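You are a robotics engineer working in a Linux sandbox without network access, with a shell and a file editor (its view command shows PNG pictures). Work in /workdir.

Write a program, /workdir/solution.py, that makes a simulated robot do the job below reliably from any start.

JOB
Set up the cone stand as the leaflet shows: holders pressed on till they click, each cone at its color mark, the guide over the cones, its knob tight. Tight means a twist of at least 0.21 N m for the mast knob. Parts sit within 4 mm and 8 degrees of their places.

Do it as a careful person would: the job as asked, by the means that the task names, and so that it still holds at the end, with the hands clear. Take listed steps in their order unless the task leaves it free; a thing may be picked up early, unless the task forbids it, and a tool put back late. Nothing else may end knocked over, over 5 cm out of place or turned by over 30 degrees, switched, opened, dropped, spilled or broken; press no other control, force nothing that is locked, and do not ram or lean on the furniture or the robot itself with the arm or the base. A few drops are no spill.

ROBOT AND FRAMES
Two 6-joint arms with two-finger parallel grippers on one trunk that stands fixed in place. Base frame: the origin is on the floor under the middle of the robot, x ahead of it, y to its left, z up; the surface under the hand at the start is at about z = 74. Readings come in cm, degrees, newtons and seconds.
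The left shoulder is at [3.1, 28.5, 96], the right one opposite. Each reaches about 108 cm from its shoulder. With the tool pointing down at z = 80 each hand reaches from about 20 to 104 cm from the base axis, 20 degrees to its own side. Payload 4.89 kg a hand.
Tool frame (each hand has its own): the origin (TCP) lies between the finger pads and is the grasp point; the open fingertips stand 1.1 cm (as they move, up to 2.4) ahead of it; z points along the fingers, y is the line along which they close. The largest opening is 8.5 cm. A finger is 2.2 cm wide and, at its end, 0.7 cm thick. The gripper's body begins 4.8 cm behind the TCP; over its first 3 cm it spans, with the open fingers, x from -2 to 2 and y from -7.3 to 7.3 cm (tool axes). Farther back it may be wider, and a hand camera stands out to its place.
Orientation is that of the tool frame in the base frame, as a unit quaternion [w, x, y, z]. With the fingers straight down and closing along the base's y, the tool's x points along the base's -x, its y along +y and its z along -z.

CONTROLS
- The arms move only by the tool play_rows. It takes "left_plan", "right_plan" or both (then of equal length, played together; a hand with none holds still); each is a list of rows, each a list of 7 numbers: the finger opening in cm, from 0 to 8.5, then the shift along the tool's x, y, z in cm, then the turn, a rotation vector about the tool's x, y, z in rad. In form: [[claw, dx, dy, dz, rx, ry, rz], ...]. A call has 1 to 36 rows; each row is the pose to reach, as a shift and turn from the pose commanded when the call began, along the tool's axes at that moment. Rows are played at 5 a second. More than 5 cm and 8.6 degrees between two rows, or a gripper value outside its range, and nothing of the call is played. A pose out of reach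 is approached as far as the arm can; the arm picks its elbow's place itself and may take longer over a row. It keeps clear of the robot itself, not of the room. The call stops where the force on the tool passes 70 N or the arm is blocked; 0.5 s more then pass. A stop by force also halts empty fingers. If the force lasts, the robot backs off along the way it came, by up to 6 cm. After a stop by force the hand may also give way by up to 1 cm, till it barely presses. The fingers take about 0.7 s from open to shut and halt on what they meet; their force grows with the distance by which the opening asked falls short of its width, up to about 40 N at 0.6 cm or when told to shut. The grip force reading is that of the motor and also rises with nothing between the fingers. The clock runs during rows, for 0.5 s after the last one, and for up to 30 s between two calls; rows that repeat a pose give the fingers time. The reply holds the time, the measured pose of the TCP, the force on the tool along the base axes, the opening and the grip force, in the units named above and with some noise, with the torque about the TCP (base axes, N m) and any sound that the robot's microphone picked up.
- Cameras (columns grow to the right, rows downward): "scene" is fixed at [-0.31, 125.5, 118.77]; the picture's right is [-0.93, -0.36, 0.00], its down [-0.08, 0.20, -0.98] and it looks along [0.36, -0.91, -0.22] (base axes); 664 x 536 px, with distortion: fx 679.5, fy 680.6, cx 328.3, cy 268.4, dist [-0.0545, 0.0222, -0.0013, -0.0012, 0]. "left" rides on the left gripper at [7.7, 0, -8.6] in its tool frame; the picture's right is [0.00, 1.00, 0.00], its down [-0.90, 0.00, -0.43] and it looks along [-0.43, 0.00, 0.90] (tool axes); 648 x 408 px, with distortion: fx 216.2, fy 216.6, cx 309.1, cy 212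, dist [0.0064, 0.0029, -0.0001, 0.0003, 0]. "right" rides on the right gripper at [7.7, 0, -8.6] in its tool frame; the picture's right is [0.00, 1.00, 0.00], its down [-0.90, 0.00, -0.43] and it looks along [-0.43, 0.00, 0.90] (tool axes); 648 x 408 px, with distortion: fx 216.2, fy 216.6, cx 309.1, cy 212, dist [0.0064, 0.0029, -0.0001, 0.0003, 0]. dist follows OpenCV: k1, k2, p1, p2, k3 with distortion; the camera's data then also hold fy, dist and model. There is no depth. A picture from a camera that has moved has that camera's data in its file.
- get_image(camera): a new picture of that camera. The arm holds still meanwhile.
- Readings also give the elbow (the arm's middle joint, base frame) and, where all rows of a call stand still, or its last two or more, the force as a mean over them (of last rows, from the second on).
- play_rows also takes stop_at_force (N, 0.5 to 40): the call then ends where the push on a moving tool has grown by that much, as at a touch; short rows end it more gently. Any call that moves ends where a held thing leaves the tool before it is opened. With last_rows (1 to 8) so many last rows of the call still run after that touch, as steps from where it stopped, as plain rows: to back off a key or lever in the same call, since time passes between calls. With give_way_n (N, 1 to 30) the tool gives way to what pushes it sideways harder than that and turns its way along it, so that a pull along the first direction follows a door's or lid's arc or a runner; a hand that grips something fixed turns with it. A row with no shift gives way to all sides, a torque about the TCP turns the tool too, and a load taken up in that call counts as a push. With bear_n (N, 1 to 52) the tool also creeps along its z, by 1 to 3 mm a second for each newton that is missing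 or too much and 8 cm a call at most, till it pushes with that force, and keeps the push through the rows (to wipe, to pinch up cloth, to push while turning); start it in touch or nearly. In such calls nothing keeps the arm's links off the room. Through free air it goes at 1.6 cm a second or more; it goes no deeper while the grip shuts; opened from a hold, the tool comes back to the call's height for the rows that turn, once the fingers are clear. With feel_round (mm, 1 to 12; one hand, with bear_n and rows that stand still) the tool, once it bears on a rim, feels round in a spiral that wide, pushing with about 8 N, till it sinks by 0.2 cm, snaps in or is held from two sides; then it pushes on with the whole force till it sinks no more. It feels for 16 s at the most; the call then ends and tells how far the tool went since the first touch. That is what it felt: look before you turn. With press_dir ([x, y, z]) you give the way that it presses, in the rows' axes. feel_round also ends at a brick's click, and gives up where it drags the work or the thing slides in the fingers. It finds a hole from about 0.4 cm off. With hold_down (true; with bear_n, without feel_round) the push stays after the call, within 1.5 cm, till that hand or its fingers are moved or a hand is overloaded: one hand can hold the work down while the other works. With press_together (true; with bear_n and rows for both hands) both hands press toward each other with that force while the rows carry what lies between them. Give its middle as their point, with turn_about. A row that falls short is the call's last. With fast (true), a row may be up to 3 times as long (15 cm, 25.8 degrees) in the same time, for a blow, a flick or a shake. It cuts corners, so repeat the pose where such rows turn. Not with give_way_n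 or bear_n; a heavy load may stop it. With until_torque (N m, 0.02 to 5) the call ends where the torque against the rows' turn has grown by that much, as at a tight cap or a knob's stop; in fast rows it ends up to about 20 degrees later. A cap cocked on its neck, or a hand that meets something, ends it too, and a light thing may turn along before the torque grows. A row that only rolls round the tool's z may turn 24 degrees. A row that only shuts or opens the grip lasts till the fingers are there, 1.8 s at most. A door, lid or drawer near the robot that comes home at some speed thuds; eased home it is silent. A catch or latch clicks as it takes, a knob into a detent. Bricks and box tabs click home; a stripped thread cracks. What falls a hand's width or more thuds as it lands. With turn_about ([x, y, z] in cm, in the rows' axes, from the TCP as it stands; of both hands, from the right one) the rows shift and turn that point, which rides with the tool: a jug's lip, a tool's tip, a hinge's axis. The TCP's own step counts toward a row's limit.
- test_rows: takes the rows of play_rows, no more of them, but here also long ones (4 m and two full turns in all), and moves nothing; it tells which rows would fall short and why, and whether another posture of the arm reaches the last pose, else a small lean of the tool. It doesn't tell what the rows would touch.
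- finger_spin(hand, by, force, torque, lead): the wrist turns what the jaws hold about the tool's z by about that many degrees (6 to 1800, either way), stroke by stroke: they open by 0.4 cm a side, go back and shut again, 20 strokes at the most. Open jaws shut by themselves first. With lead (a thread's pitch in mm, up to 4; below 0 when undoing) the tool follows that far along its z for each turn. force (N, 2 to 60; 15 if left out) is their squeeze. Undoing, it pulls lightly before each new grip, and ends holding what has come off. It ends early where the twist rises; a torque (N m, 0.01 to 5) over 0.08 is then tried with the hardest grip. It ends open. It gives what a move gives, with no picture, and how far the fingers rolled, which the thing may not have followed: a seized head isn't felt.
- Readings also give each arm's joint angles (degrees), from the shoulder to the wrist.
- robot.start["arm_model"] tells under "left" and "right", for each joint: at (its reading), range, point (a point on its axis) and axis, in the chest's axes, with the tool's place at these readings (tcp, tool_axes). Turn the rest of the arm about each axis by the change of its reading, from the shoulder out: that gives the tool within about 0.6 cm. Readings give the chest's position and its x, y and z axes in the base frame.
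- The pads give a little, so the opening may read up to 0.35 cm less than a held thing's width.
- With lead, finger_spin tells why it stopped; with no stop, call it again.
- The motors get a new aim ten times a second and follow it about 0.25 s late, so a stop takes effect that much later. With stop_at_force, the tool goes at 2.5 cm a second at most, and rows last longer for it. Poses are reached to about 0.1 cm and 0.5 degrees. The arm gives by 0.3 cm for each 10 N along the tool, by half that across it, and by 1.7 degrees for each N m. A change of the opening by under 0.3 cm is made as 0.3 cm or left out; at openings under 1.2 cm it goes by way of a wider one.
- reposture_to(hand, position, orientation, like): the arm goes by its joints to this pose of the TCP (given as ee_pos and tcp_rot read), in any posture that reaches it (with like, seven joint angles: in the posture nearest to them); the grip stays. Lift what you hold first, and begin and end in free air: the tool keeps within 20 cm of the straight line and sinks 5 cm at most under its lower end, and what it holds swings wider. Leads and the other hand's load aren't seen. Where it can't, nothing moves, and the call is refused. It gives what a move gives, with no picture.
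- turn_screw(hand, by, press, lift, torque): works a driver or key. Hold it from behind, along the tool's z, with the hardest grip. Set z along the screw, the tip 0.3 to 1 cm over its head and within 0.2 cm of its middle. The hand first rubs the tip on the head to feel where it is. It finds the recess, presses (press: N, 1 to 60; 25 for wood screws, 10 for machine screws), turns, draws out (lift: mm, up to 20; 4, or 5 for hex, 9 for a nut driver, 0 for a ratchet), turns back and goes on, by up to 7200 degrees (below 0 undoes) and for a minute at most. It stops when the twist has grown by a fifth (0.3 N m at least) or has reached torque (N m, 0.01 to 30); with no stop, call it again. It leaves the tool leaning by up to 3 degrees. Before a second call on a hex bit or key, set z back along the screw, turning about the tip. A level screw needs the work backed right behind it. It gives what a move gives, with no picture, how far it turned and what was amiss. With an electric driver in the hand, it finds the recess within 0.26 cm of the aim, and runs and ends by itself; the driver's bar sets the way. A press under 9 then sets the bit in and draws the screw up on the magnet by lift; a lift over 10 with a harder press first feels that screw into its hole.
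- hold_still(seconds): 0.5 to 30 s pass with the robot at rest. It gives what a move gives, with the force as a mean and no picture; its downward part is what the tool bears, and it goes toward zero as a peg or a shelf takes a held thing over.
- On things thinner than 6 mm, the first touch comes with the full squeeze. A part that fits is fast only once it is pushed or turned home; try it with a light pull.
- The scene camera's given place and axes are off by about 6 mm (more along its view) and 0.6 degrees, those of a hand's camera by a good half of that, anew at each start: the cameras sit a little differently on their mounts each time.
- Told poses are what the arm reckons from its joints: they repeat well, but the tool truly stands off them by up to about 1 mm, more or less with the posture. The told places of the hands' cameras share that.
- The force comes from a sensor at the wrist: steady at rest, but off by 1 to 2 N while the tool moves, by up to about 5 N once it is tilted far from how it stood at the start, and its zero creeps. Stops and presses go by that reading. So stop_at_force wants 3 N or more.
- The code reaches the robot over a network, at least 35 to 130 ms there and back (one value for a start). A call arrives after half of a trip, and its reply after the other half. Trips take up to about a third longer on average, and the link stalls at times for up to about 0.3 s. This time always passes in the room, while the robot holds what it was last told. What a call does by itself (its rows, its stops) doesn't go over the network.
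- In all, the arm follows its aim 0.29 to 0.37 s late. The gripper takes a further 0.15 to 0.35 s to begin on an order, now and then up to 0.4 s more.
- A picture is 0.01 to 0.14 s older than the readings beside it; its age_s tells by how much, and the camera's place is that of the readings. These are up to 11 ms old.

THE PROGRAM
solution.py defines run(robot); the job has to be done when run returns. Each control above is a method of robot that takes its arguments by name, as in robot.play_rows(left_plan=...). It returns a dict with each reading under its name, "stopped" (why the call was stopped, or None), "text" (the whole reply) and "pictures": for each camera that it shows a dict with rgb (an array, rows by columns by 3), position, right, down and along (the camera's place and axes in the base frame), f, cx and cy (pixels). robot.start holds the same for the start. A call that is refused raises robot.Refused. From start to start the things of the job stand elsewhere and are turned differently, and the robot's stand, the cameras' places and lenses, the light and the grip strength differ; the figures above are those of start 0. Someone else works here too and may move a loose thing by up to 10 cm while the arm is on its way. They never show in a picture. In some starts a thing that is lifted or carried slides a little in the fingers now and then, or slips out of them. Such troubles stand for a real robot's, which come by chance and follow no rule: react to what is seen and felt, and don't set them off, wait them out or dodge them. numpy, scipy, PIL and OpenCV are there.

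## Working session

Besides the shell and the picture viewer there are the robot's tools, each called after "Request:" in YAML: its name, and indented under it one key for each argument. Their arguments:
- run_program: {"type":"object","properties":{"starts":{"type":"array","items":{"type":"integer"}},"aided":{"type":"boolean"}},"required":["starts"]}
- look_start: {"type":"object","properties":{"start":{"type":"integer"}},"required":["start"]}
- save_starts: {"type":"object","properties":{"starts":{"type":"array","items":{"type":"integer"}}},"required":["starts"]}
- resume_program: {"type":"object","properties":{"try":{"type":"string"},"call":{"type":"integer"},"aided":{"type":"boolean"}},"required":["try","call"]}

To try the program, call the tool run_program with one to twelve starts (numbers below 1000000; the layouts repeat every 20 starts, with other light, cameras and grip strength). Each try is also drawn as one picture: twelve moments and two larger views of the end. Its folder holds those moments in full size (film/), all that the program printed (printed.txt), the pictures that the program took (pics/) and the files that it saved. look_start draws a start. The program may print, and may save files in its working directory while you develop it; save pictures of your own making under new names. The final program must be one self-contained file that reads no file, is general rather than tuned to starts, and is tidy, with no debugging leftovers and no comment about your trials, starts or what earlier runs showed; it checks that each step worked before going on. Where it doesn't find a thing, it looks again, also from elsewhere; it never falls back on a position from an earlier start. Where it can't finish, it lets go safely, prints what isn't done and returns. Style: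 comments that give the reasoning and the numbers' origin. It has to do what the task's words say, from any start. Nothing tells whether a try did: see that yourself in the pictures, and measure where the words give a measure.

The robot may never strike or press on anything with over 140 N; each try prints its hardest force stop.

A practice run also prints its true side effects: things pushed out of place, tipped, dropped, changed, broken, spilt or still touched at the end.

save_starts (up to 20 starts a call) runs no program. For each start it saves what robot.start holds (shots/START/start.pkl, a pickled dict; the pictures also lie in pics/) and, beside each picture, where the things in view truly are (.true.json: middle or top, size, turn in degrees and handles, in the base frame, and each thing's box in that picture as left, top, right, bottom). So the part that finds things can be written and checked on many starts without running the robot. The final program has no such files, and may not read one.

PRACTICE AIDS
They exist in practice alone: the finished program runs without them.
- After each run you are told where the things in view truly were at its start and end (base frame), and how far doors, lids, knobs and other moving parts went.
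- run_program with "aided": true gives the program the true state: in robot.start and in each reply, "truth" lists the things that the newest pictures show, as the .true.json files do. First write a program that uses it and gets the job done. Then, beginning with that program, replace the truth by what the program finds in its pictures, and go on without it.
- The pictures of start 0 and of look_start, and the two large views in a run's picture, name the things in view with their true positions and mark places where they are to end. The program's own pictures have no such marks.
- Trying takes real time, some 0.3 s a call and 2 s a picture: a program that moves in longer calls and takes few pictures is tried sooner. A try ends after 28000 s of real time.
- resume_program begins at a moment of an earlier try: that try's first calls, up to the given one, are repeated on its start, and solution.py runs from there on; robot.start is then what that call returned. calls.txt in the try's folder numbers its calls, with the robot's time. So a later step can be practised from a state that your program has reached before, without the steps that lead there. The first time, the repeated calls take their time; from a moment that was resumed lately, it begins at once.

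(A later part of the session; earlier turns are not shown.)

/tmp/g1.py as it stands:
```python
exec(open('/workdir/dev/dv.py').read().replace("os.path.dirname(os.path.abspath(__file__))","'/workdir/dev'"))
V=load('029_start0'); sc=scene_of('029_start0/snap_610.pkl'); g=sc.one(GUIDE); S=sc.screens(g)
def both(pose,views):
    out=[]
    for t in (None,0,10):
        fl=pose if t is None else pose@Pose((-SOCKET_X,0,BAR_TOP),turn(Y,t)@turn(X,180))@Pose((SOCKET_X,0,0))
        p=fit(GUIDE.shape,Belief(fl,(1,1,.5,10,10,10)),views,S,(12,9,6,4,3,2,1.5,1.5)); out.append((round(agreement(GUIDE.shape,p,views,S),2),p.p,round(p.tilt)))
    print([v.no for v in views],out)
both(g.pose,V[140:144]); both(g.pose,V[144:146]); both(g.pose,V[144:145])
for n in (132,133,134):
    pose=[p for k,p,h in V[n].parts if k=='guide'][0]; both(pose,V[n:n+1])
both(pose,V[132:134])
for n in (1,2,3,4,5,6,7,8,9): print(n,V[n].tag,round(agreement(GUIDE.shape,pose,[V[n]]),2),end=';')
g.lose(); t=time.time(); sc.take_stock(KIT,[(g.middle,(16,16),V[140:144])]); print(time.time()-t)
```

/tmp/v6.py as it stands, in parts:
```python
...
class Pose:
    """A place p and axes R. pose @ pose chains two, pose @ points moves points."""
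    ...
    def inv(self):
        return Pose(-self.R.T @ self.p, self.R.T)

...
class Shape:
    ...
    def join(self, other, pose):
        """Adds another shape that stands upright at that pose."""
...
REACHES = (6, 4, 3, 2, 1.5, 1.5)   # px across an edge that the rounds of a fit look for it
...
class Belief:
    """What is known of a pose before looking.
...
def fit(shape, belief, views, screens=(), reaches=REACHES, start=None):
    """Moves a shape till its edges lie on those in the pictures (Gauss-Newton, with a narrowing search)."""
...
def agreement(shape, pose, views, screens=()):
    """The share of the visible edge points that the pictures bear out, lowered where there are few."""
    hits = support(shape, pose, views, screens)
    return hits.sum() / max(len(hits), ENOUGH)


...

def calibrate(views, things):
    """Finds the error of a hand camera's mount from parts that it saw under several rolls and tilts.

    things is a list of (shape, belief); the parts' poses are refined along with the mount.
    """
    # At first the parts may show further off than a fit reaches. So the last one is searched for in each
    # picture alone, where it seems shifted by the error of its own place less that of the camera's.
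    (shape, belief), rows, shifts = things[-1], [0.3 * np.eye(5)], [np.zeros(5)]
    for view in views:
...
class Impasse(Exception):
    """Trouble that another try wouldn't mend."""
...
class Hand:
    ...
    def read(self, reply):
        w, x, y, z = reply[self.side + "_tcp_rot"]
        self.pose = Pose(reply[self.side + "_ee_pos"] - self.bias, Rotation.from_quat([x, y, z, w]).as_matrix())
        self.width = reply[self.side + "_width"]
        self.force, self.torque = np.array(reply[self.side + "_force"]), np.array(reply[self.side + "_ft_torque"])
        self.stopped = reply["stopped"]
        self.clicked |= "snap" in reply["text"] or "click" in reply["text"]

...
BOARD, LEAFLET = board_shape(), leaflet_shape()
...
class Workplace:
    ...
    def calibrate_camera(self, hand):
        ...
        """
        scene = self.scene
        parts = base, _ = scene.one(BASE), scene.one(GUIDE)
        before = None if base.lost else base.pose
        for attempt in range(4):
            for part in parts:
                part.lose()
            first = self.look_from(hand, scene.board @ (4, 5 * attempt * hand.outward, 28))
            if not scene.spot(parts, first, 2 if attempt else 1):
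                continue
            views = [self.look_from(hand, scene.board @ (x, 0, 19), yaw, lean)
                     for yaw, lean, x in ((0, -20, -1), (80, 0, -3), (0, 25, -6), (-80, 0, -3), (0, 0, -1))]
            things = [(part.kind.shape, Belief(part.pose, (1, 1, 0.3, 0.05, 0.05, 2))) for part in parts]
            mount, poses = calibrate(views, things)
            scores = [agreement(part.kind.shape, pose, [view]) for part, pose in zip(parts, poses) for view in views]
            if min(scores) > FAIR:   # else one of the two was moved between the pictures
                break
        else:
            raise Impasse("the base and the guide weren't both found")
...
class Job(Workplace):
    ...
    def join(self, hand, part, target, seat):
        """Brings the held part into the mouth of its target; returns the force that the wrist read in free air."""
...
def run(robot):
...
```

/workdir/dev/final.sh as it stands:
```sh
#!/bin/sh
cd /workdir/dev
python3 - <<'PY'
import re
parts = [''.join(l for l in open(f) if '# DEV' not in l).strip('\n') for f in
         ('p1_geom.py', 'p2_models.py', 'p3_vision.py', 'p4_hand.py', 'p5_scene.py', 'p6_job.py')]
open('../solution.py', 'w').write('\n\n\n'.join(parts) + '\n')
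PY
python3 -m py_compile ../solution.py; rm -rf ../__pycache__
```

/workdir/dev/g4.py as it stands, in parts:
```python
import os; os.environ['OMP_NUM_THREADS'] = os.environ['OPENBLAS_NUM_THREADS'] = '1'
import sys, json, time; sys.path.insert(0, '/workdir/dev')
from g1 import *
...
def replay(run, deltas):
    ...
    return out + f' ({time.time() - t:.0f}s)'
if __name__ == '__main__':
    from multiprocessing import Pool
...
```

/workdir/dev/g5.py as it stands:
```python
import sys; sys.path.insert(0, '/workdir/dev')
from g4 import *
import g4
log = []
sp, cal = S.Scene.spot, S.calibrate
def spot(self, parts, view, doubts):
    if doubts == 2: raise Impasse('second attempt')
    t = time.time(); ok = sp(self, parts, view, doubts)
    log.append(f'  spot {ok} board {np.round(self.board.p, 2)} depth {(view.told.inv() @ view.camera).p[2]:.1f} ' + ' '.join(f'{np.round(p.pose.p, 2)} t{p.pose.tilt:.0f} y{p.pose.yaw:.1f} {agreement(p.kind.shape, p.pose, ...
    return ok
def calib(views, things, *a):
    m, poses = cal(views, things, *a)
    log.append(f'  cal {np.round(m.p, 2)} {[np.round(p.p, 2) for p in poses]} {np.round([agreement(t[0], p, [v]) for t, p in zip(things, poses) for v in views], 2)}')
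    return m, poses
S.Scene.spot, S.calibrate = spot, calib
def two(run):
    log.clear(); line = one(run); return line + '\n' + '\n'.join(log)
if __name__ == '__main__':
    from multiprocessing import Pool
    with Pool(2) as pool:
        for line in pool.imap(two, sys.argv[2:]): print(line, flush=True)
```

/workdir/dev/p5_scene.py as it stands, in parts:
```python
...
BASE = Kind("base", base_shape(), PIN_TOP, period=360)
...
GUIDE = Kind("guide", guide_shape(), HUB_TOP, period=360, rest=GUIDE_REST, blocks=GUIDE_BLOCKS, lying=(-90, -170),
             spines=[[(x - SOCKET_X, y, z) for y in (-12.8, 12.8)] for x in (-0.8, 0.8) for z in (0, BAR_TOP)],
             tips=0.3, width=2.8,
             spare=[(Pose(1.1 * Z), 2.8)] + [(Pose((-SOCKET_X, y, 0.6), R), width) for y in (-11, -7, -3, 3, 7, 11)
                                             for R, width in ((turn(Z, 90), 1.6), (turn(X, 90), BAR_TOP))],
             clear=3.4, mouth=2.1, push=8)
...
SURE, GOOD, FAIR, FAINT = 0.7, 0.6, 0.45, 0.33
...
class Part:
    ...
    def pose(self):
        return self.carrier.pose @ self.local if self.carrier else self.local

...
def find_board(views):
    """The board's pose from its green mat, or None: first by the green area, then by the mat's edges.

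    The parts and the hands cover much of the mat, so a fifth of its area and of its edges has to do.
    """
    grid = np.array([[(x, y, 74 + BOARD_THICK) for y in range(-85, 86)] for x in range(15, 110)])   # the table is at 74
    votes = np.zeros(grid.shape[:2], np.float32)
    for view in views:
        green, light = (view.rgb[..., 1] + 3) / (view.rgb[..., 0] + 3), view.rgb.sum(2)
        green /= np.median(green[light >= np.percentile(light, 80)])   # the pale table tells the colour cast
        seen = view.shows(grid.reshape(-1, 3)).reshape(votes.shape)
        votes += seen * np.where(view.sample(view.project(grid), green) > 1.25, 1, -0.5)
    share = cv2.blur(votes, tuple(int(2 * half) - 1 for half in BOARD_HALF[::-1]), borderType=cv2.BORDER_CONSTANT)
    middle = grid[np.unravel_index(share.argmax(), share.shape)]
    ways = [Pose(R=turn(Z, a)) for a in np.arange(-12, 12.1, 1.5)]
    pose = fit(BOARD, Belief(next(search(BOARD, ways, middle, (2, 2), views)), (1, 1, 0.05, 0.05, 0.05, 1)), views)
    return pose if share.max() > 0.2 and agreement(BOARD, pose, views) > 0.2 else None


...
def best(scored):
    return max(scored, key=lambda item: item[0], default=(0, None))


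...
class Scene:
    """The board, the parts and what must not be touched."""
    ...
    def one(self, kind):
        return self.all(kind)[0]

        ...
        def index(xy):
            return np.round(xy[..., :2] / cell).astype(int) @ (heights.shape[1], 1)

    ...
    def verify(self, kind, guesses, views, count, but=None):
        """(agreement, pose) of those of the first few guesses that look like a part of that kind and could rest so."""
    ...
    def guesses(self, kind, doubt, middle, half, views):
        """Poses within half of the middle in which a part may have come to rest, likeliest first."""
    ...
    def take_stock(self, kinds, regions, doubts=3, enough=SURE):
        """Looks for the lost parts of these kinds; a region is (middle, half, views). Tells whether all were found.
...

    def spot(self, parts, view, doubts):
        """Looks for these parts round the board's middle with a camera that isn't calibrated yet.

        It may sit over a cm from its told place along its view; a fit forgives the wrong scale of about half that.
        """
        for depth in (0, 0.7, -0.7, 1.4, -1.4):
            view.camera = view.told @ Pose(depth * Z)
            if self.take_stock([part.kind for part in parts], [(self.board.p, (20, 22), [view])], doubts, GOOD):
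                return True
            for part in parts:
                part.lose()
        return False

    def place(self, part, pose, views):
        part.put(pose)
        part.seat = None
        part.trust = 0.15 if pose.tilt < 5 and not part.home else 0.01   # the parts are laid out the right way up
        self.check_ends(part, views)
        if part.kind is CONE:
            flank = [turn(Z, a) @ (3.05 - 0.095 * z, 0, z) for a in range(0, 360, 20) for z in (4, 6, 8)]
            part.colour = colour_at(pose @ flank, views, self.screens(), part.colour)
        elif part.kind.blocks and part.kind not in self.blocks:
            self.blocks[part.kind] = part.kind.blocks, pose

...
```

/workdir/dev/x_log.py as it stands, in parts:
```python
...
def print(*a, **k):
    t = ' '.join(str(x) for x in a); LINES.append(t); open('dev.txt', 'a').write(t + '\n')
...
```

```bash
cd /workdir; python3 - <<'EOF'
import re
p='dev/p6_job.py'; s=open(p).read()
old='''            if not scene.spot(parts, first, 2 if attempt else 1):
                continue
'''
new='''            region, doubt = (scene.board.p, (20, 22), [first]), min(attempt, 1)
            scene.size_up(doubt, *region)
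            if not scene.take_stock((BASE, GUIDE), [region], doubt + 1, GOOD):
                continue
'''
assert s.count(old)==1
open(p,'w').write(s.replace(old,new))
p='dev/p5_scene.py'; s=open(p).read()
a=s.index('    def spot(self'); b=s.index('    def place(self, part, pose, views):')
new='''    def size_up(self, doubt, middle, half, views):
        """Shifts a camera that isn't calibrated yet along its view, to where it shows the base in the right size.

        It may sit over a cm from its told place that way, and a fit forgives only about half of that.
        """
        def agreement_at(depth):
            for view in views:
                view.camera = view.told @ Pose(depth * Z)
            return best(self.verify(BASE, self.guesses(BASE, doubt, middle, half, views), views, 3))[0]

        depth = max((0, 0.7, -0.7, 1.4, -1.4), key=agreement_at)
        for view in views:
            view.camera = view.told @ Pose(depth * Z)

'''
new='''    def size_up(self, view, doubt, middle, half):
        """Shifts a camera that isn't calibrated yet along its view, to where it shows the base in the right size.

        It may sit over a cm from its told place that way, and a fit forgives only about half of that.
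        """
        def agreement_from(camera):
            view.camera = camera
            return best(self.verify(BASE, self.guesses(BASE, doubt, middle, half, [view]), [view], 3))[0]

        view.camera = max((view.told @ Pose(depth * Z) for depth in (0, 0.7, -0.7, 1.4, -1.4)), key=agreement_from)

'''
open(p,'w').write(s[:a]+new+s[b:])
p='dev/p6_job.py'; s=open(p).read()
old='''            region, doubt = (scene.board.p, (20, 22), [first]), min(attempt, 1)
            scene.size_up(doubt, *region)
            if not scene.take_stock((BASE, GUIDE), [region], doubt + 1, GOOD):
'''
new='''            doubt, area = min(attempt, 1), (scene.board.p, (20, 22))
            scene.size_up(first, doubt, *area)
            if not scene.take_stock((BASE, GUIDE), [(*area, [first])], doubt + 1, GOOD):
'''
assert s.count(old)==1
open(p,'w').write(s.replace(old,new))
s=open('dev/g5.py').read()
a=s.index('sp, cal ='); b=s.index('def calib')
s=s[:a]+'''sp, cal = S.Scene.take_stock, S.calibrate
def spot(self, kinds, regions, doubts, enough):
    if doubts == 2: raise Impasse('second attempt')
    t = time.time(); ok = sp(self, kinds, regions, doubts, enough); view = regions[0][2][0]; parts = [self.one(k) for k in kinds]
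    log.append(f'  spot {ok} board {np.round(self.board.p, 2)} depth {(view.told.inv() @ view.camera).p[2]:.1f} ' + ' '.join(f'{np.round(p.pose.p, 2)} t{p.pose.tilt:.0f} y{p.pose.yaw:.1f} {agreement(p.kind.shape, p.pose, [view]):.2f}' for p in parts) + f' trust {parts[1].trust:.2f}')
    return ok
su = S.Scene.size_up
def size(self, view, doubt, *a):
    if doubt: raise Impasse('second attempt')
    su(self, view, doubt, *a)
S.Scene.size_up = size
'''+s[b:].replace('S.Scene.spot,','S.Scene.take_stock,')
open('dev/g5.py','w').write(s)
EOF
cd dev && ./final.sh; cd ..; cp solution.py /tmp/v6.py
timeout 560 python3 dev/g5.py /tmp/v6.py 055_start210 055_start213 055_start258 056_start215 056_start217 056_start223 056_start224 056_start229 058_start232 058_start233 058_start235 058_start244 > /tmp/g5.txt; grep -E "mounts|spot" /tmp/g5.txt | cut -c1-170; rm -rf __pycache__ dev/__pycache__
```

```text
055_start210 mounts [ 0.32 -0.05  0.43] [ 0.14  0.19 -0.13] | 1.2 -1.5 0.00 0.00 base 0.00 | -1.4 1.6 0.00 0.01 base 0.00 (38s)
  spot True board [70.97 -0.85 74.87] depth 0.7 [75.96 -0.81 74.86] t0 y0.2 0.74 [65.23 -0.86 75.86] t0 y0.1 0.83 trust 0.19
  spot True board [70.97 -0.85 74.83] depth 0.0 [75.65 -0.42 74.81] t0 y0.2 0.70 [64.83 -0.46 75.83] t0 y0.1 0.73 trust 0.20
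  spot True board [70.63  0.42 74.88] depth 0.7 [75.42 -0.22 74.9 ] t0 y0.7 0.73 [64.46 -0.36 75.89] t0 y0.9 0.81 trust 0.17
  spot True board [70.63  0.42 74.83] depth -1.4 [76.04  0.   74.82] t0 y1.2 0.75 [65.2  -0.22 75.84] t0 y1.1 0.74 trust 0.21
  spot True board [69.98 -1.3  74.9 ] depth -1.4 [74.83 -1.09 74.89] t0 y0.2 0.66 [64.08 -1.11 75.89] t0 y0.0 0.86 trust 0.19
  spot True board [69.98 -1.3  74.83] depth 1.4 [76.45 -0.74 74.84] t0 y1.1 0.68 [65.4  -0.98 75.83] t0 y1.2 0.64 trust 0.17
055_start213 mounts [-0.31  0.1  -0.27] [ 0.28  0.22 -0.19] | 1.2 -1.2 0.00 0.01 base 0.00 | -1.2 1.3 0.01 0.01 base 0.00 (39s)
  spot True board [66.15  9.31 74.82] depth -0.7 [70.52  9.72 74.85] t0 y0.6 0.78 [59.53  9.65 75.83] t0 y0.3 0.70 trust 0.17
  spot True board [66.15  9.31 74.88] depth 0.0 [70.84  9.35 74.87] t0 y0.1 0.73 [60.03  9.31 75.88] t0 y0.3 0.63 trust 0.19
  spot True board [65.55  8.55 74.98] depth 0.7 [70.37  9.39 75.  ] t0 y1.1 0.81 [59.46  9.2  75.99] t0 y1.0 0.76 trust 0.17
  spot True board [65.55  8.55 74.88] depth -0.7 [71.34  8.66 74.88] t0 y0.4 0.73 [60.51  8.61 75.89] t0 y0.2 0.72 trust 0.18
  spot True board [67.01  9.4  74.9 ] depth -0.7 [71.73 10.06 74.88] t0 y0.4 0.77 [61.06 10.   75.89] t0 y0.4 0.67 trust 0.12
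  spot True board [67.01  9.4  74.89] depth 1.4 [70.71  9.24 74.87] t0 y0.8 0.70 [59.92  9.06 75.88] t0 y1.7 0.50 trust 0.19
055_start258 mounts [ 0.33  0.15 -0.19] [ 0.54 -0.11 -0.49] | 1.5 -1.2 0.01 0.01 base 0.00 | -1.0 1.0 0.01 0.01 base 0.00 (44s)
  spot True board [71.52 10.43 74.8 ] depth 0.0 [76.27 10.54 74.78] t0 y-0.2 0.72 [65.5  10.56 75.8 ] t0 y-0.2 0.71 trust 0.17
  spot True board [71.52 10.43 74.85] depth -0.7 [76.01 10.67 74.86] t0 y-0.3 0.78 [65.03 10.72 75.85] t0 y-0.1 0.62 trust 0.16
  spot True board [72.63 11.16 74.86] depth 0.7 [75.1  11.1  74.87] t0 y0.5 0.71 [64.1  11.02 75.86] t0 y0.4 0.61 trust 0.17
  spot True board [72.63 11.16 74.85] depth -0.7 [76.84 10.94 74.83] t0 y-0.4 0.72 [66.13 11.02 75.84] t0 y-0.2 0.67 trust 0.17
  spot True board [71.56 11.29 74.93] depth -0.7 [76.98 10.2  74.92] t0 y0.1 0.74 [66.15 10.2  75.93] t0 y-0.1 0.72 trust 0.17
  spot True board [71.56 11.29 74.84] depth 1.4 [76.77 11.44 74.83] t0 y0.5 0.76 [65.98 11.36 75.84] t0 y0.3 0.70 trust 0.17
056_start215 mounts [ 0.11 -0.09  0.24] [0.28 0.07 0.47] | 1.6 -1.5 0.01 0.01 base 0.00 | -1.6 1.4 0.02 0.01 base 0.00 (48s)
  spot True board [71.66  6.18 74.93] depth 0.0 [76.36  6.   74.94] t0 y-0.3 0.74 [65.48  6.06 75.94] t0 y-0.3 0.73 trust 0.16
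  spot True board [71.66  6.18 74.85] depth 0.7 [76.36  5.86 74.84] t0 y-0.0 0.82 [65.6   5.89 75.85] t0 y-0.0 0.75 trust 0.19
  spot True board [71.73  6.9  74.91] depth 1.4 [77.29  5.34 74.92] t0 y-0.6 0.61 [66.28  5.51 75.92] t0 y-0.7 0.71 trust 0.16
  spot True board [71.73  6.9  74.86] depth -1.4 [75.86  6.41 74.84] t0 y-0.3 0.79 [65.07  6.5  75.86] t0 y-0.1 0.76 trust 0.18
  spot True board [70.68  5.34 74.91] depth -1.4 [76.42  6.12 74.9 ] t0 y-1.1 0.68 [65.73  6.33 75.91] t0 y-1.2 0.66 trust 0.16
  spot True board [70.68  5.34 74.85] depth 1.4 [75.45  5.64 74.84] t0 y-0.6 0.79 [64.61  5.78 75.86] t0 y-0.4 0.74 trust 0.18
056_start217 mounts [-0.06  0.2   0.75] [ 0.12  0.15 -0.72] | 1.4 -1.5 0.00 0.00 base 0.00 | -1.0 1.4 0.00 0.00 base 0.00 (45s)
  spot True board [61.24 10.69 74.97] depth 0.7 [66.3  10.88 74.96] t0 y0.2 0.78 [55.52 10.84 75.97] t0 y0.1 0.77 trust 0.18
  spot True board [61.24 10.69 74.88] depth -0.7 [66.23 10.65 74.87] t0 y0.1 0.82 [55.38 10.63 75.89] t0 y0.1 0.82 trust 0.20
  spot True board [61.35  9.3  74.92] depth 1.4 [66.25 10.49 74.91] t0 y0.8 0.78 [55.49 10.34 75.92] t0 y0.8 0.76 trust 0.18
  spot True board [61.35  9.3  74.88] depth -1.4 [65.82 10.26 74.87] t0 y0.3 0.74 [55.01 10.18 75.88] t0 y0.2 0.80 trust 0.20
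  spot True board [62.35 11.43 74.76] depth -0.7 [66.59 10.15 74.75] t0 y0.2 0.73 [55.9  10.1  75.75] t0 y0.1 0.69 trust 0.18
  spot True board [62.35 11.43 74.88] depth 1.4 [66.81 11.7  74.89] t0 y0.2 0.82 [55.84 11.66 75.89] t0 y0.3 0.72 trust 0.18
056_start223 mounts [ 0.23 -0.14 -0.51] [ 0.21 -0.37 -0.12] | 1.4 -1.2 0.00 0.01 base 0.00 | -1.3 1.4 0.00 0.01 base 0.00 (42s)
  spot True board [61.52 -2.78 74.86] depth -0.7 [66.17 -2.62 74.88] t0 y0.0 0.71 [55.21 -2.58 75.87] t0 y0.1 0.74 trust 0.18
  spot True board [61.52 -2.78 74.91] depth 0.0 [66.3  -2.69 74.91] t0 y0.5 0.78 [55.45 -2.75 75.92] t0 y0.4 0.78 trust 0.20
  spot True board [61.34 -1.85 74.87] depth 1.4 [66.09 -3.13 74.87] t0 y-0.6 0.69 [55.12 -3.06 75.88] t0 y-0.1 0.78 trust 0.17
  spot True board [61.34 -1.85 74.91] depth -1.4 [65.86 -1.88 74.93] t0 y1.1 0.76 [55.01 -2.09 75.91] t0 y1.3 0.78 trust 0.19
  spot True board [61.41 -2.45 74.89] depth -1.4 [65.61 -3.45 74.89] t0 y0.4 0.76 [54.72 -3.47 75.9 ] t0 y0.2 0.76 trust 0.17
  spot True board [61.41 -2.45 74.91] depth 1.4 [66.21 -1.96 74.92] t0 y-0.1 0.76 [55.23 -1.95 75.92] t0 y0.1 0.68 trust 0.18
056_start224 mounts [ 0.14  0.07 -0.2 ] [ 0.26 -0.13  0.58] | 1.4 -1.2 0.01 0.00 base 0.00 | -1.1 1.4 0.01 0.00 base 0.00 (42s)
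  spot True board [51.34 10.3  74.91] depth -0.7 [55.83 10.45 74.93] t0 y0.5 0.77 [44.86 10.33 75.92] t0 y0.7 0.86 trust 0.17
  spot True board [51.34 10.3  74.86] depth 0.7 [56.31 10.12 74.87] t0 y0.4 0.80 [45.48 10.06 75.86] t0 y0.5 0.90 trust 0.25
  spot True board [50.11 10.93 74.9 ] depth 1.4 [56.06 10.08 74.89] t0 y0.6 0.82 [45.2   9.99 75.91] t0 y0.4 0.88 trust 0.17
  spot True board [50.11 10.93 74.86] depth -1.4 [54.93 10.88 74.84] t0 y1.0 0.80 [44.11 10.69 75.87] t0 y1.1 0.89 trust 0.23
  spot True board [51.56 10.19 74.89] depth -1.4 [55.54 10.51 74.9 ] t0 y0.9 0.83 [44.61 10.35 75.9 ] t0 y0.7 0.85 trust 0.17
  spot True board [51.56 10.19 74.86] depth 1.4 [56.06 10.38 74.87] t0 y-0.1 0.79 [45.22 10.41 75.85] t0 y-0.0 0.89 trust 0.24
056_start229 mounts [-0.01  0.21 -0.6 ] [ 0.08  0.34 -0.12] | 1.0 -1.2 0.01 0.00 base 0.00 | -1.6 1.5 FAILED (30s)
  spot True board [65.61 -1.53 74.89] depth -0.7 [70.62 -1.48 74.89] t0 y-1.1 0.76 [59.77 -1.28 75.89] t0 y-0.9 0.73 trust 0.17
  spot True board [65.61 -1.53 74.88] depth -0.7 [70.11 -1.69 74.9 ] t0 y-0.9 0.74 [59.12 -1.5  75.89] t0 y-0.9 0.66 trust 0.17
  spot True board [64.63 -2.1  74.94] depth 0.7 [69.77 -2.25 74.93] t0 y-1.4 0.75 [58.92 -1.99 75.95] t0 y-1.3 0.71 trust 0.17
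  spot True board [64.63 -2.1  74.88] depth -1.4 [71.2  -1.77 74.9 ] t0 y-1.5 0.72 [60.25 -1.45 75.89] t0 y-1.4 0.73 trust 0.18
058_start232 mounts [ 0.   0.  -0.4] [ 0.03 -0.09 -0.22] | 1.3 -1.3 0.01 0.00 base 0.00 | -1.4 1.3 FAILED (28s)
  spot True board [56.2  10.97 74.82] depth 0.0 [61.53 10.91 74.81] t0 y-0.0 0.71 [50.79 10.88 75.81] t0 y0.0 0.68 trust 0.17
  spot True board [56.2  10.97 74.93] depth 0.0 [61.21 10.93 74.91] t0 y0.3 0.75 [50.43 10.87 75.92] t0 y0.4 0.78 trust 0.20
  spot True board [55.86 11.62 74.93] depth 1.4 [60.92 10.88 74.92] t0 y-0.0 0.71 [50.12 10.87 75.92] t0 y0.1 0.69 trust 0.17
  spot True board [55.86 11.62 74.93] depth -1.4 [61.18 11.31 74.94] t0 y0.7 0.80 [50.29 11.16 75.94] t0 y0.8 0.75 trust 0.18
058_start233 mounts [0.15 0.44 0.04] [-0.03 -0.07 -0.14] | 1.1 -1.1 0.00 0.00 base 0.00 | -1.3 1.3 0.00 0.00 base 0.00 (42s)
  spot True board [65.78  9.46 74.83] depth 0.0 [70.49  9.54 74.81] t0 y0.5 0.77 [59.69  9.45 75.83] t0 y0.5 0.75 trust 0.16
  spot True board [65.78  9.46 74.84] depth 0.0 [71.14  9.53 74.84] t0 y0.8 0.84 [60.32  9.41 75.84] t0 y0.6 0.85 trust 0.21
  spot True board [65.73 10.03 75.  ] depth 0.7 [70.61 10.52 75.01] t0 y0.8 0.79 [59.72 10.35 76.01] t0 y1.0 0.75 trust 0.16
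  spot True board [65.73 10.03 74.85] depth -0.7 [71.34 10.02 74.83] t0 y0.7 0.80 [60.57  9.91 75.83] t0 y0.5 0.81 trust 0.22
  spot True board [66.81  9.7  74.9 ] depth -1.4 [71.17  9.2  74.92] t0 y0.9 0.77 [60.3   9.01 75.9 ] t0 y1.0 0.77 trust 0.16
  spot True board [66.81  9.7  74.84] depth 1.4 [71.44  9.96 74.86] t0 y-0.2 0.83 [60.48  9.99 75.86] t0 y-0.0 0.76 trust 0.20
058_start235 mounts [-0.13  0.06 -0.26] [0.01 0.33 0.23] | 1.0 -1.4 0.01 0.00 base 0.00 | -1.5 1.5 0.00 0.00 base 0.00 (43s)
  spot True board [71.22  5.98 74.82] depth 0.0 [76.15  5.95 74.8 ] t0 y-0.0 0.74 [65.38  5.94 75.81] t0 y0.0 0.76 trust 0.17
  spot True board [71.22  5.98 74.88] depth 0.0 [75.81  5.96 74.89] t0 y-0.0 0.82 [64.92  5.97 75.89] t0 y-0.0 0.77 trust 0.18
  spot True board [71.84  5.32 74.94] depth 1.4 [76.61  5.59 74.93] t0 y-0.5 0.74 [65.8   5.68 75.95] t0 y-0.5 0.77 trust 0.17
  spot True board [71.84  5.32 74.88] depth -1.4 [76.81  5.16 74.89] t0 y-0.1 0.78 [65.89  5.19 75.89] t0 y-0.3 0.78 trust 0.19
  spot True board [71.64  5.97 74.89] depth -1.4 [76.71  5.23 74.9 ] t0 y0.6 0.80 [65.83  5.13 75.9 ] t0 y0.6 0.76 trust 0.17
  spot True board [71.64  5.97 74.87] depth 1.4 [76.77  6.22 74.89] t0 y-0.6 0.75 [65.7   6.31 75.88] t0 y-0.2 0.66 trust 0.18
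058_start244 mounts [ 0.28 -0.1   0.19] [-0.07 -0.4  -0.07] | 1.2 -1.4 0.01 0.01 base 0.00 | -1.3 1.1 0.00 0.01 base 0.00 (43s)
  spot True board [51.49 10.1  74.91] depth 0.0 [55.71  9.88 74.92] t0 y0.3 0.75 [44.81  9.81 75.92] t0 y0.4 0.69 trust 0.16
  spot True board [51.49 10.1  74.89] depth 0.0 [56.38 10.15 74.9 ] t0 y0.3 0.74 [45.5  10.09 75.89] t0 y0.3 0.68 trust 0.17
  spot True board [51.09 10.61 74.88] depth 1.4 [56.17 11.2  74.87] t0 y-0.2 0.71 [45.4  11.21 75.88] t0 y0.1 0.71 trust 0.16
  spot True board [51.09 10.61 74.89] depth -1.4 [56.68 10.11 74.9 ] t0 y0.1 0.69 [45.72 10.06 75.89] t0 y0.1 0.66 trust 0.18
  spot True board [51.21 10.02 74.86] depth -1.4 [55.23 10.34 74.85] t0 y0.7 0.73 [44.43 10.22 75.87] t0 y0.7 0.73 trust 0.16
  spot True board [51.21 10.02 74.89] depth 1.4 [56.54 10.24 74.88] t0 y-0.1 0.72 [45.78 10.28 75.88] t0 y-0.2 0.68 trust 0.20
```

```bash
cd /workdir; cat > dev/g6.py <<'EOF'
import sys; sys.path.insert(0, '/workdir/dev')
from g4 import *
ag = S.agreement; out = []
fb = S.find_board
def find(views):
    rec = []
    def a(shape, pose, vs, *k):
        rec.append((ag(shape, pose, vs, *k), pose)); return rec[-1][0]
    S.agreement = a; b = fb(views); S.agreement = ag
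    s, pose = rec[0]
    each = [ag(BOARD, fit(BOARD, Belief(pose, (1, 1, 1, 0.5, 0.5, 1)), [v], reaches=(12, 9, *REACHES)), [v]) for v in views]
    out.append(f'{s:.2f} {np.round(each, 2)} {np.round(pose.p[:2], 1)} {pose.yaw:.1f}'); raise Impasse('x')
S.find_board = find
def three(run):
    out.clear(); rng = np.random.default_rng(int(run.split('start')[1])); replay(run, (Pose(), Pose()))
    for sign in (1, -1):
        replay(run, [Pose((*rng.uniform(-0.6, 0.6, 2), s * 1.3), Rotation.from_rotvec(np.radians(rng.uniform(-0.5, 0.5, 3))).as_matrix()) for s in (sign, -sign)])
    return run + ' ' + ' | '.join(out)
if __name__ == '__main__':
    from multiprocessing import Pool
    with Pool(2) as pool:
        for line in pool.imap(three, sys.argv[2:]): print(line, flush=True)
EOF
timeout 300 python3 dev/g6.py /tmp/v6.py $(ls runs | grep -E '^05[568]_'); rm -rf __pycache__ dev/__pycache__; grep -n "^REACHES" solution.py
```

```text
055_start210 0.58 [0.88 0.88] [71.  -0.8] 0.2 | 0.38 [0.89 0.88] [70.6 -0.5] -0.1 | 0.52 [0.87 0.87] [70.7 -0.2] 0.2
055_start211 0.51 [0.82 0.83] [66.3  5.4] 0.1 | 0.45 [0.83 0.81] [66.1  4.8] 0.1 | 0.39 [0.83 0.82] [65.8  5.9] 0.1
055_start212 0.43 [0.86 0.91] [56.4 10.9] -0.1 | 0.38 [0.85 0.63] [57.4 10.3] 0.3 | 0.35 [0.86 0.91] [56.7 11.7] -0.4
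055_start213 0.55 [0.84 0.91] [66.1  9.3] 0.3 | 0.32 [0.82 0.91] [66.6  9.2] -0.1 | 0.43 [0.82 0.91] [66.2 10.5] -0.2
055_start221 0.52 [0.86 0.84] [55.5  2. ] -0.2 | 0.45 [0.85 0.84] [55.6  1.8] -0.5 | 0.31 [0.86 0.6 ] [55.5  2.5] 0.1
055_start226 0.59 [0.81 0.79] [71.5 -4.1] 0.2 | 0.36 [0.62 0.72] [71.5 -2. ] -0.0 | 0.42 [0.77 0.52] [70.8 -3.6] 0.1
055_start227 0.63 [0.84 0.85] [71.7 11.3] -0.3 | 0.40 [0.76 0.84] [70.4 10.5] 0.3 | 0.30 [0.7  0.83] [71.8  9.1] -0.4
055_start236 0.33 [0.85 0.84] [71.6  6.1] 0.1 | 0.39 [0.84 0.81] [70.7  5.7] -0.2 | 0.37 [0.64 0.83] [70.6  6.4] 0.4
055_start238 0.53 [0.78 0.84] [70.9 11. ] -0.1 | 0.32 [0.76 0.84] [71.5 10.9] -0.6 | 0.54 [0.76 0.84] [70.  11.4] -0.3
055_start241 0.47 [0.87 0.84] [56.2  2. ] 0.1 | 0.49 [0.56 0.84] [55.7  1.7] 0.1 | 0.23 [0.87 0.66] [56.4  2.4] 0.2
055_start246 0.50 [0.78 0.78] [71.3 -3.7] -0.1 | 0.32 [0.72 0.7 ] [70.7 -3.4] 0.2 | 0.36 [0.77 0.49] [70.3 -3.7] -0.0
055_start258 0.63 [0.79 0.81] [71.5 10.4] -0.2 | 0.40 [0.79 0.82] [71.5 11. ] -0.6 | 0.38 [0.77 0.71] [70.5 10.4] 0.1
056_start214 0.62 [0.95 0.84] [55.8 -6.4] 0.2 | 0.49 [0.95 0.46] [55.9 -6.9] -0.3 | 0.37 [0.94 0.79] [55.1 -5.5] 0.2
056_start215 0.63 [0.88 0.91] [71.7  6.2] -0.3 | 0.33 [0.66 0.58] [71.2  9.6] -0.2 | 0.48 [0.26 0.93] [72.9  6.7] -0.1
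056_start217 0.60 [0.85 0.91] [61.2 10.7] 0.2 | 0.32 [0.85 0.91] [61.4 11.2] 1.2 | 0.23 [0.55 0.61] [61.4  8.9] 1.8
056_start219 0.63 [0.87 0.87] [71.3 -0.9] -0.4 | 0.50 [0.87 0.86] [70.4 -0.8] -0.1 | 0.32 [0.86 0.85] [71.3 -0.3] 0.2
056_start220 0.47 [0.9  0.93] [55.7  6.2] 0.1 | 0.49 [0.9  0.93] [55.5  6.3] 0.6 | 0.35 [0.25 0.93] [57.1  7. ] -0.0
056_start222 0.55 [0.86 0.92] [66.2 13.2] 1.4 | 0.31 [0.86 0.92] [66.9 12.8] 0.2 | 0.51 [0.86 0.91] [66.6 13.2] 1.2
056_start223 0.66 [0.84 0.82] [61.5 -2.8] 0.4 | 0.43 [0.84 0.79] [60.8 -3.7] 0.0 | 0.44 [0.84 0.65] [61.5 -2.9] -0.0
056_start224 0.51 [0.88 0.84] [51.3 10.3] 0.6 | 0.58 [0.81 0.68] [50.9  9.8] 0.2 | 0.46 [0.88 0.95] [51.7  9.7] 0.3
056_start225 0.49 [0.88 0.92] [55.6 13. ] -1.2 | 0.49 [0.88 0.92] [55.1 13.4] -1.6 | 0.37 [0.17 0.92] [56.9 13.3] -1.2
056_start228 0.59 [0.87 0.95] [56.8  4.3] -0.8 | 0.34 [0.87 0.95] [56.8  3.6] -1.6 | 0.34 [0.46 0.95] [57.5  4.6] -1.6
056_start229 0.36 [0.79 0.78] [65.6 -1.5] -1.2 | 0.18 [0.59 0.77] [65.6 -1.7] -1.7 | 0.30 [0.78 0.51] [65.1 -1.3] -1.5
056_start261 0.33 [0.87 0.84] [55.7  1.6] -0.2 | 0.29 [0.86 0.84] [55.4  1.6] -1.5 | 0.38 [0.86 0.6 ] [56.2  1.7] -0.3
058_start230 0.48 [0.9  0.89] [71.2 -0.1] -0.1 | 0.39 [0.9  0.81] [71.6 -0.8] 0.3 | 0.49 [0.88 0.89] [70.2 -0.1] -0.1
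058_start231 0.44 [0.83 0.82] [66.7  5.2] -0.0 | 0.59 [0.82 0.81] [67.6  5.2] 0.3 | 0.38 [0.79 0.82] [66.3  6.2] -0.1
058_start232 0.44 [0.85 0.91] [56.2 11. ] 0.3 | 0.25 [0.85 0.91] [56.5  9.9] -0.4 | 0.38 [0.85 0.91] [56.6 11.8] -0.0
058_start233 0.52 [0.84 0.93] [65.8  9.5] 0.5 | 0.30 [0.82 0.92] [65.6  9.3] 0.1 | 0.20 [0.83 0.93] [65.8 10.3] 1.5
058_start234 0.54 [0.95 0.81] [56.4 -6.6] 0.1 | 0.26 [0.95 0.81] [56.7 -6.3] 0.2 | 0.37 [0.95 0.81] [56.6 -5.1] -0.1
058_start235 0.59 [0.88 0.92] [71.2  6. ] 0.1 | 0.37 [0.85 0.93] [71.4  5.6] -0.5 | 0.44 [0.87 0.91] [70.7  6.4] 0.2
058_start237 0.47 [0.84 0.9 ] [61.7 10.8] 0.3 | 0.44 [0.84 0.9 ] [61.5 10. ] -0.1 | 0.28 [0.84 0.9 ] [61.5  9. ] 0.7
058_start239 0.65 [0.88 0.86] [71.  -0.2] -0.1 | 0.45 [0.88 0.65] [70.7 -1.2] -0.4 | 0.41 [0.89 0.87] [70.8  0.1] 0.1
058_start240 0.38 [0.89 0.92] [56.2  6.1] 0.1 | 0.31 [0.7  0.92] [55.5  5.5] 0.3 | 0.42 [0.89 0.92] [55.5  5.9] 0.4
058_start242 0.65 [0.83 0.91] [66.3 12.7] 0.6 | 0.27 [0.83 0.64] [67.1 12.3] 0.0 | 0.37 [0.83 0.74] [65.4 12.3] 0.4
058_start244 0.44 [0.87 0.87] [51.5 10.1] 0.2 | 0.38 [0.82 0.87] [51.2  8.7] 0.5 | 0.50 [0.5  0.94] [51.5  9.9] 0.4
058_start245 0.47 [0.87 0.92] [56.4 12.5] -1.2 | 0.47 [0.87 0.92] [57.  11.4] -1.1 | 0.24 [0.87 0.47] [55.  13.1] -1.6
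380:REACHES = (6, 4, 3, 2, 1.5, 1.5)   # px across an edge that the rounds of a fit look for it
```

```bash
cd /workdir; python3 - <<'EOF'
p='dev/p5_scene.py'; s=open(p).read()
old='''    return pose if share.max() > 0.2 and agreement(BOARD, pose, views) > 0.2 else None
'''
new='''    # The cameras disagree till they are calibrated, so the pose is checked in each picture alone.
    alone = (fit(BOARD, Belief(pose, (1, 1, 1, 0.5, 0.5, 1)), [view], reaches=(12, 9, *REACHES)) for view in views)
    seen = max(agreement(BOARD, at, [view]) for at, view in zip(alone, views))
    return pose if share.max() > 0.2 and seen > FAIR else None
'''
assert s.count(old)==1; s=s.replace(old,new)
old='''    The parts and the hands cover much of the mat, so a fifth of its area and of its edges has to do.
'''
new='''    The parts and the hands cover much of the mat, so a fifth of its area has to do.
'''
assert s.count(old)==1; s=s.replace(old,new)
open(p,'w').write(s)
EOF
cd dev && ./final.sh; cd ..; cp solution.py /tmp/v6.py; cp solution.py final_v6.py; diff solution.py final_v5.py; awk 'length>120' solution.py | wc -l
timeout 300 python3 dev/g5.py /tmp/v6.py 056_start229 058_start232 | grep mounts; rm -rf __pycache__ dev/__pycache__
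```

```text
1038c1038
<     The parts and the hands cover much of the mat, so a fifth of its area has to do.
---
>     The parts and the hands cover much of the mat, so a fifth of its area and of its edges has to do.
1051,1054c1051
<     # The cameras disagree till they are calibrated, so the pose is checked in each picture alone.
<     alone = (fit(BOARD, Belief(pose, (1, 1, 1, 0.5, 0.5, 1)), [view], reaches=(12, 9, *REACHES)) for view in views)
<     seen = max(agreement(BOARD, at, [view]) for at, view in zip(alone, views))
<     return pose if share.max() > 0.2 and seen > FAIR else None
---
>     return pose if share.max() > 0.2 and agreement(BOARD, pose, views) > 0.2 else None
1272,1282d1268
<     def size_up(self, view, doubt, middle, half):
<         """Shifts a camera that isn't calibrated yet along its view, to where it shows the base in the right size.
< 
<         It may sit over a cm from its told place that way, and a fit forgives only about half of that.
<         """
<         def agreement_from(camera):
<             view.camera = camera
<             return best(self.verify(BASE, self.guesses(BASE, doubt, middle, half, [view]), [view], 3))[0]
< 
<         view.camera = max((view.told @ Pose(depth * Z) for depth in (0, 0.7, -0.7, 1.4, -1.4)), key=agreement_from)
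< 
1321,1323c1307
<             # Each edge point speaks for or against a pose, so that none wins by lying mostly outside the pictures.
<             hits = [support(kind.shape, pose, views, screens) for pose in poses]
<             scores = [(each - FAINT).sum() / max(*map(len, hits), ENOUGH) for each in hits]
---
>             scores = [agreement(kind.shape, pose, views, screens) for pose in poses]
1502,1504c1486
<             doubt, area = min(attempt, 1), (scene.board.p, (20, 22))
<             scene.size_up(first, doubt, *area)
<             if not scene.take_stock((BASE, GUIDE), [(*area, [first])], doubt + 1, GOOD):
---
>             if not scene.take_stock((BASE, GUIDE), [(scene.board.p, (20, 22), [first])], 2 if attempt else 1, GOOD):
0
056_start229 mounts [-0.01  0.21 -0.6 ] [ 0.08  0.34 -0.12] | 1.0 -1.2 0.01 0.00 base 0.00 | -1.6 1.5 0.01 0.01 base 0.00 (41s)
058_start232 mounts [ 0.   0.  -0.4] [ 0.03 -0.09 -0.22] | 1.3 -1.3 0.01 0.00 base 0.00 | -1.4 1.3 0.01 0.01 base 0.00 (41s)
```

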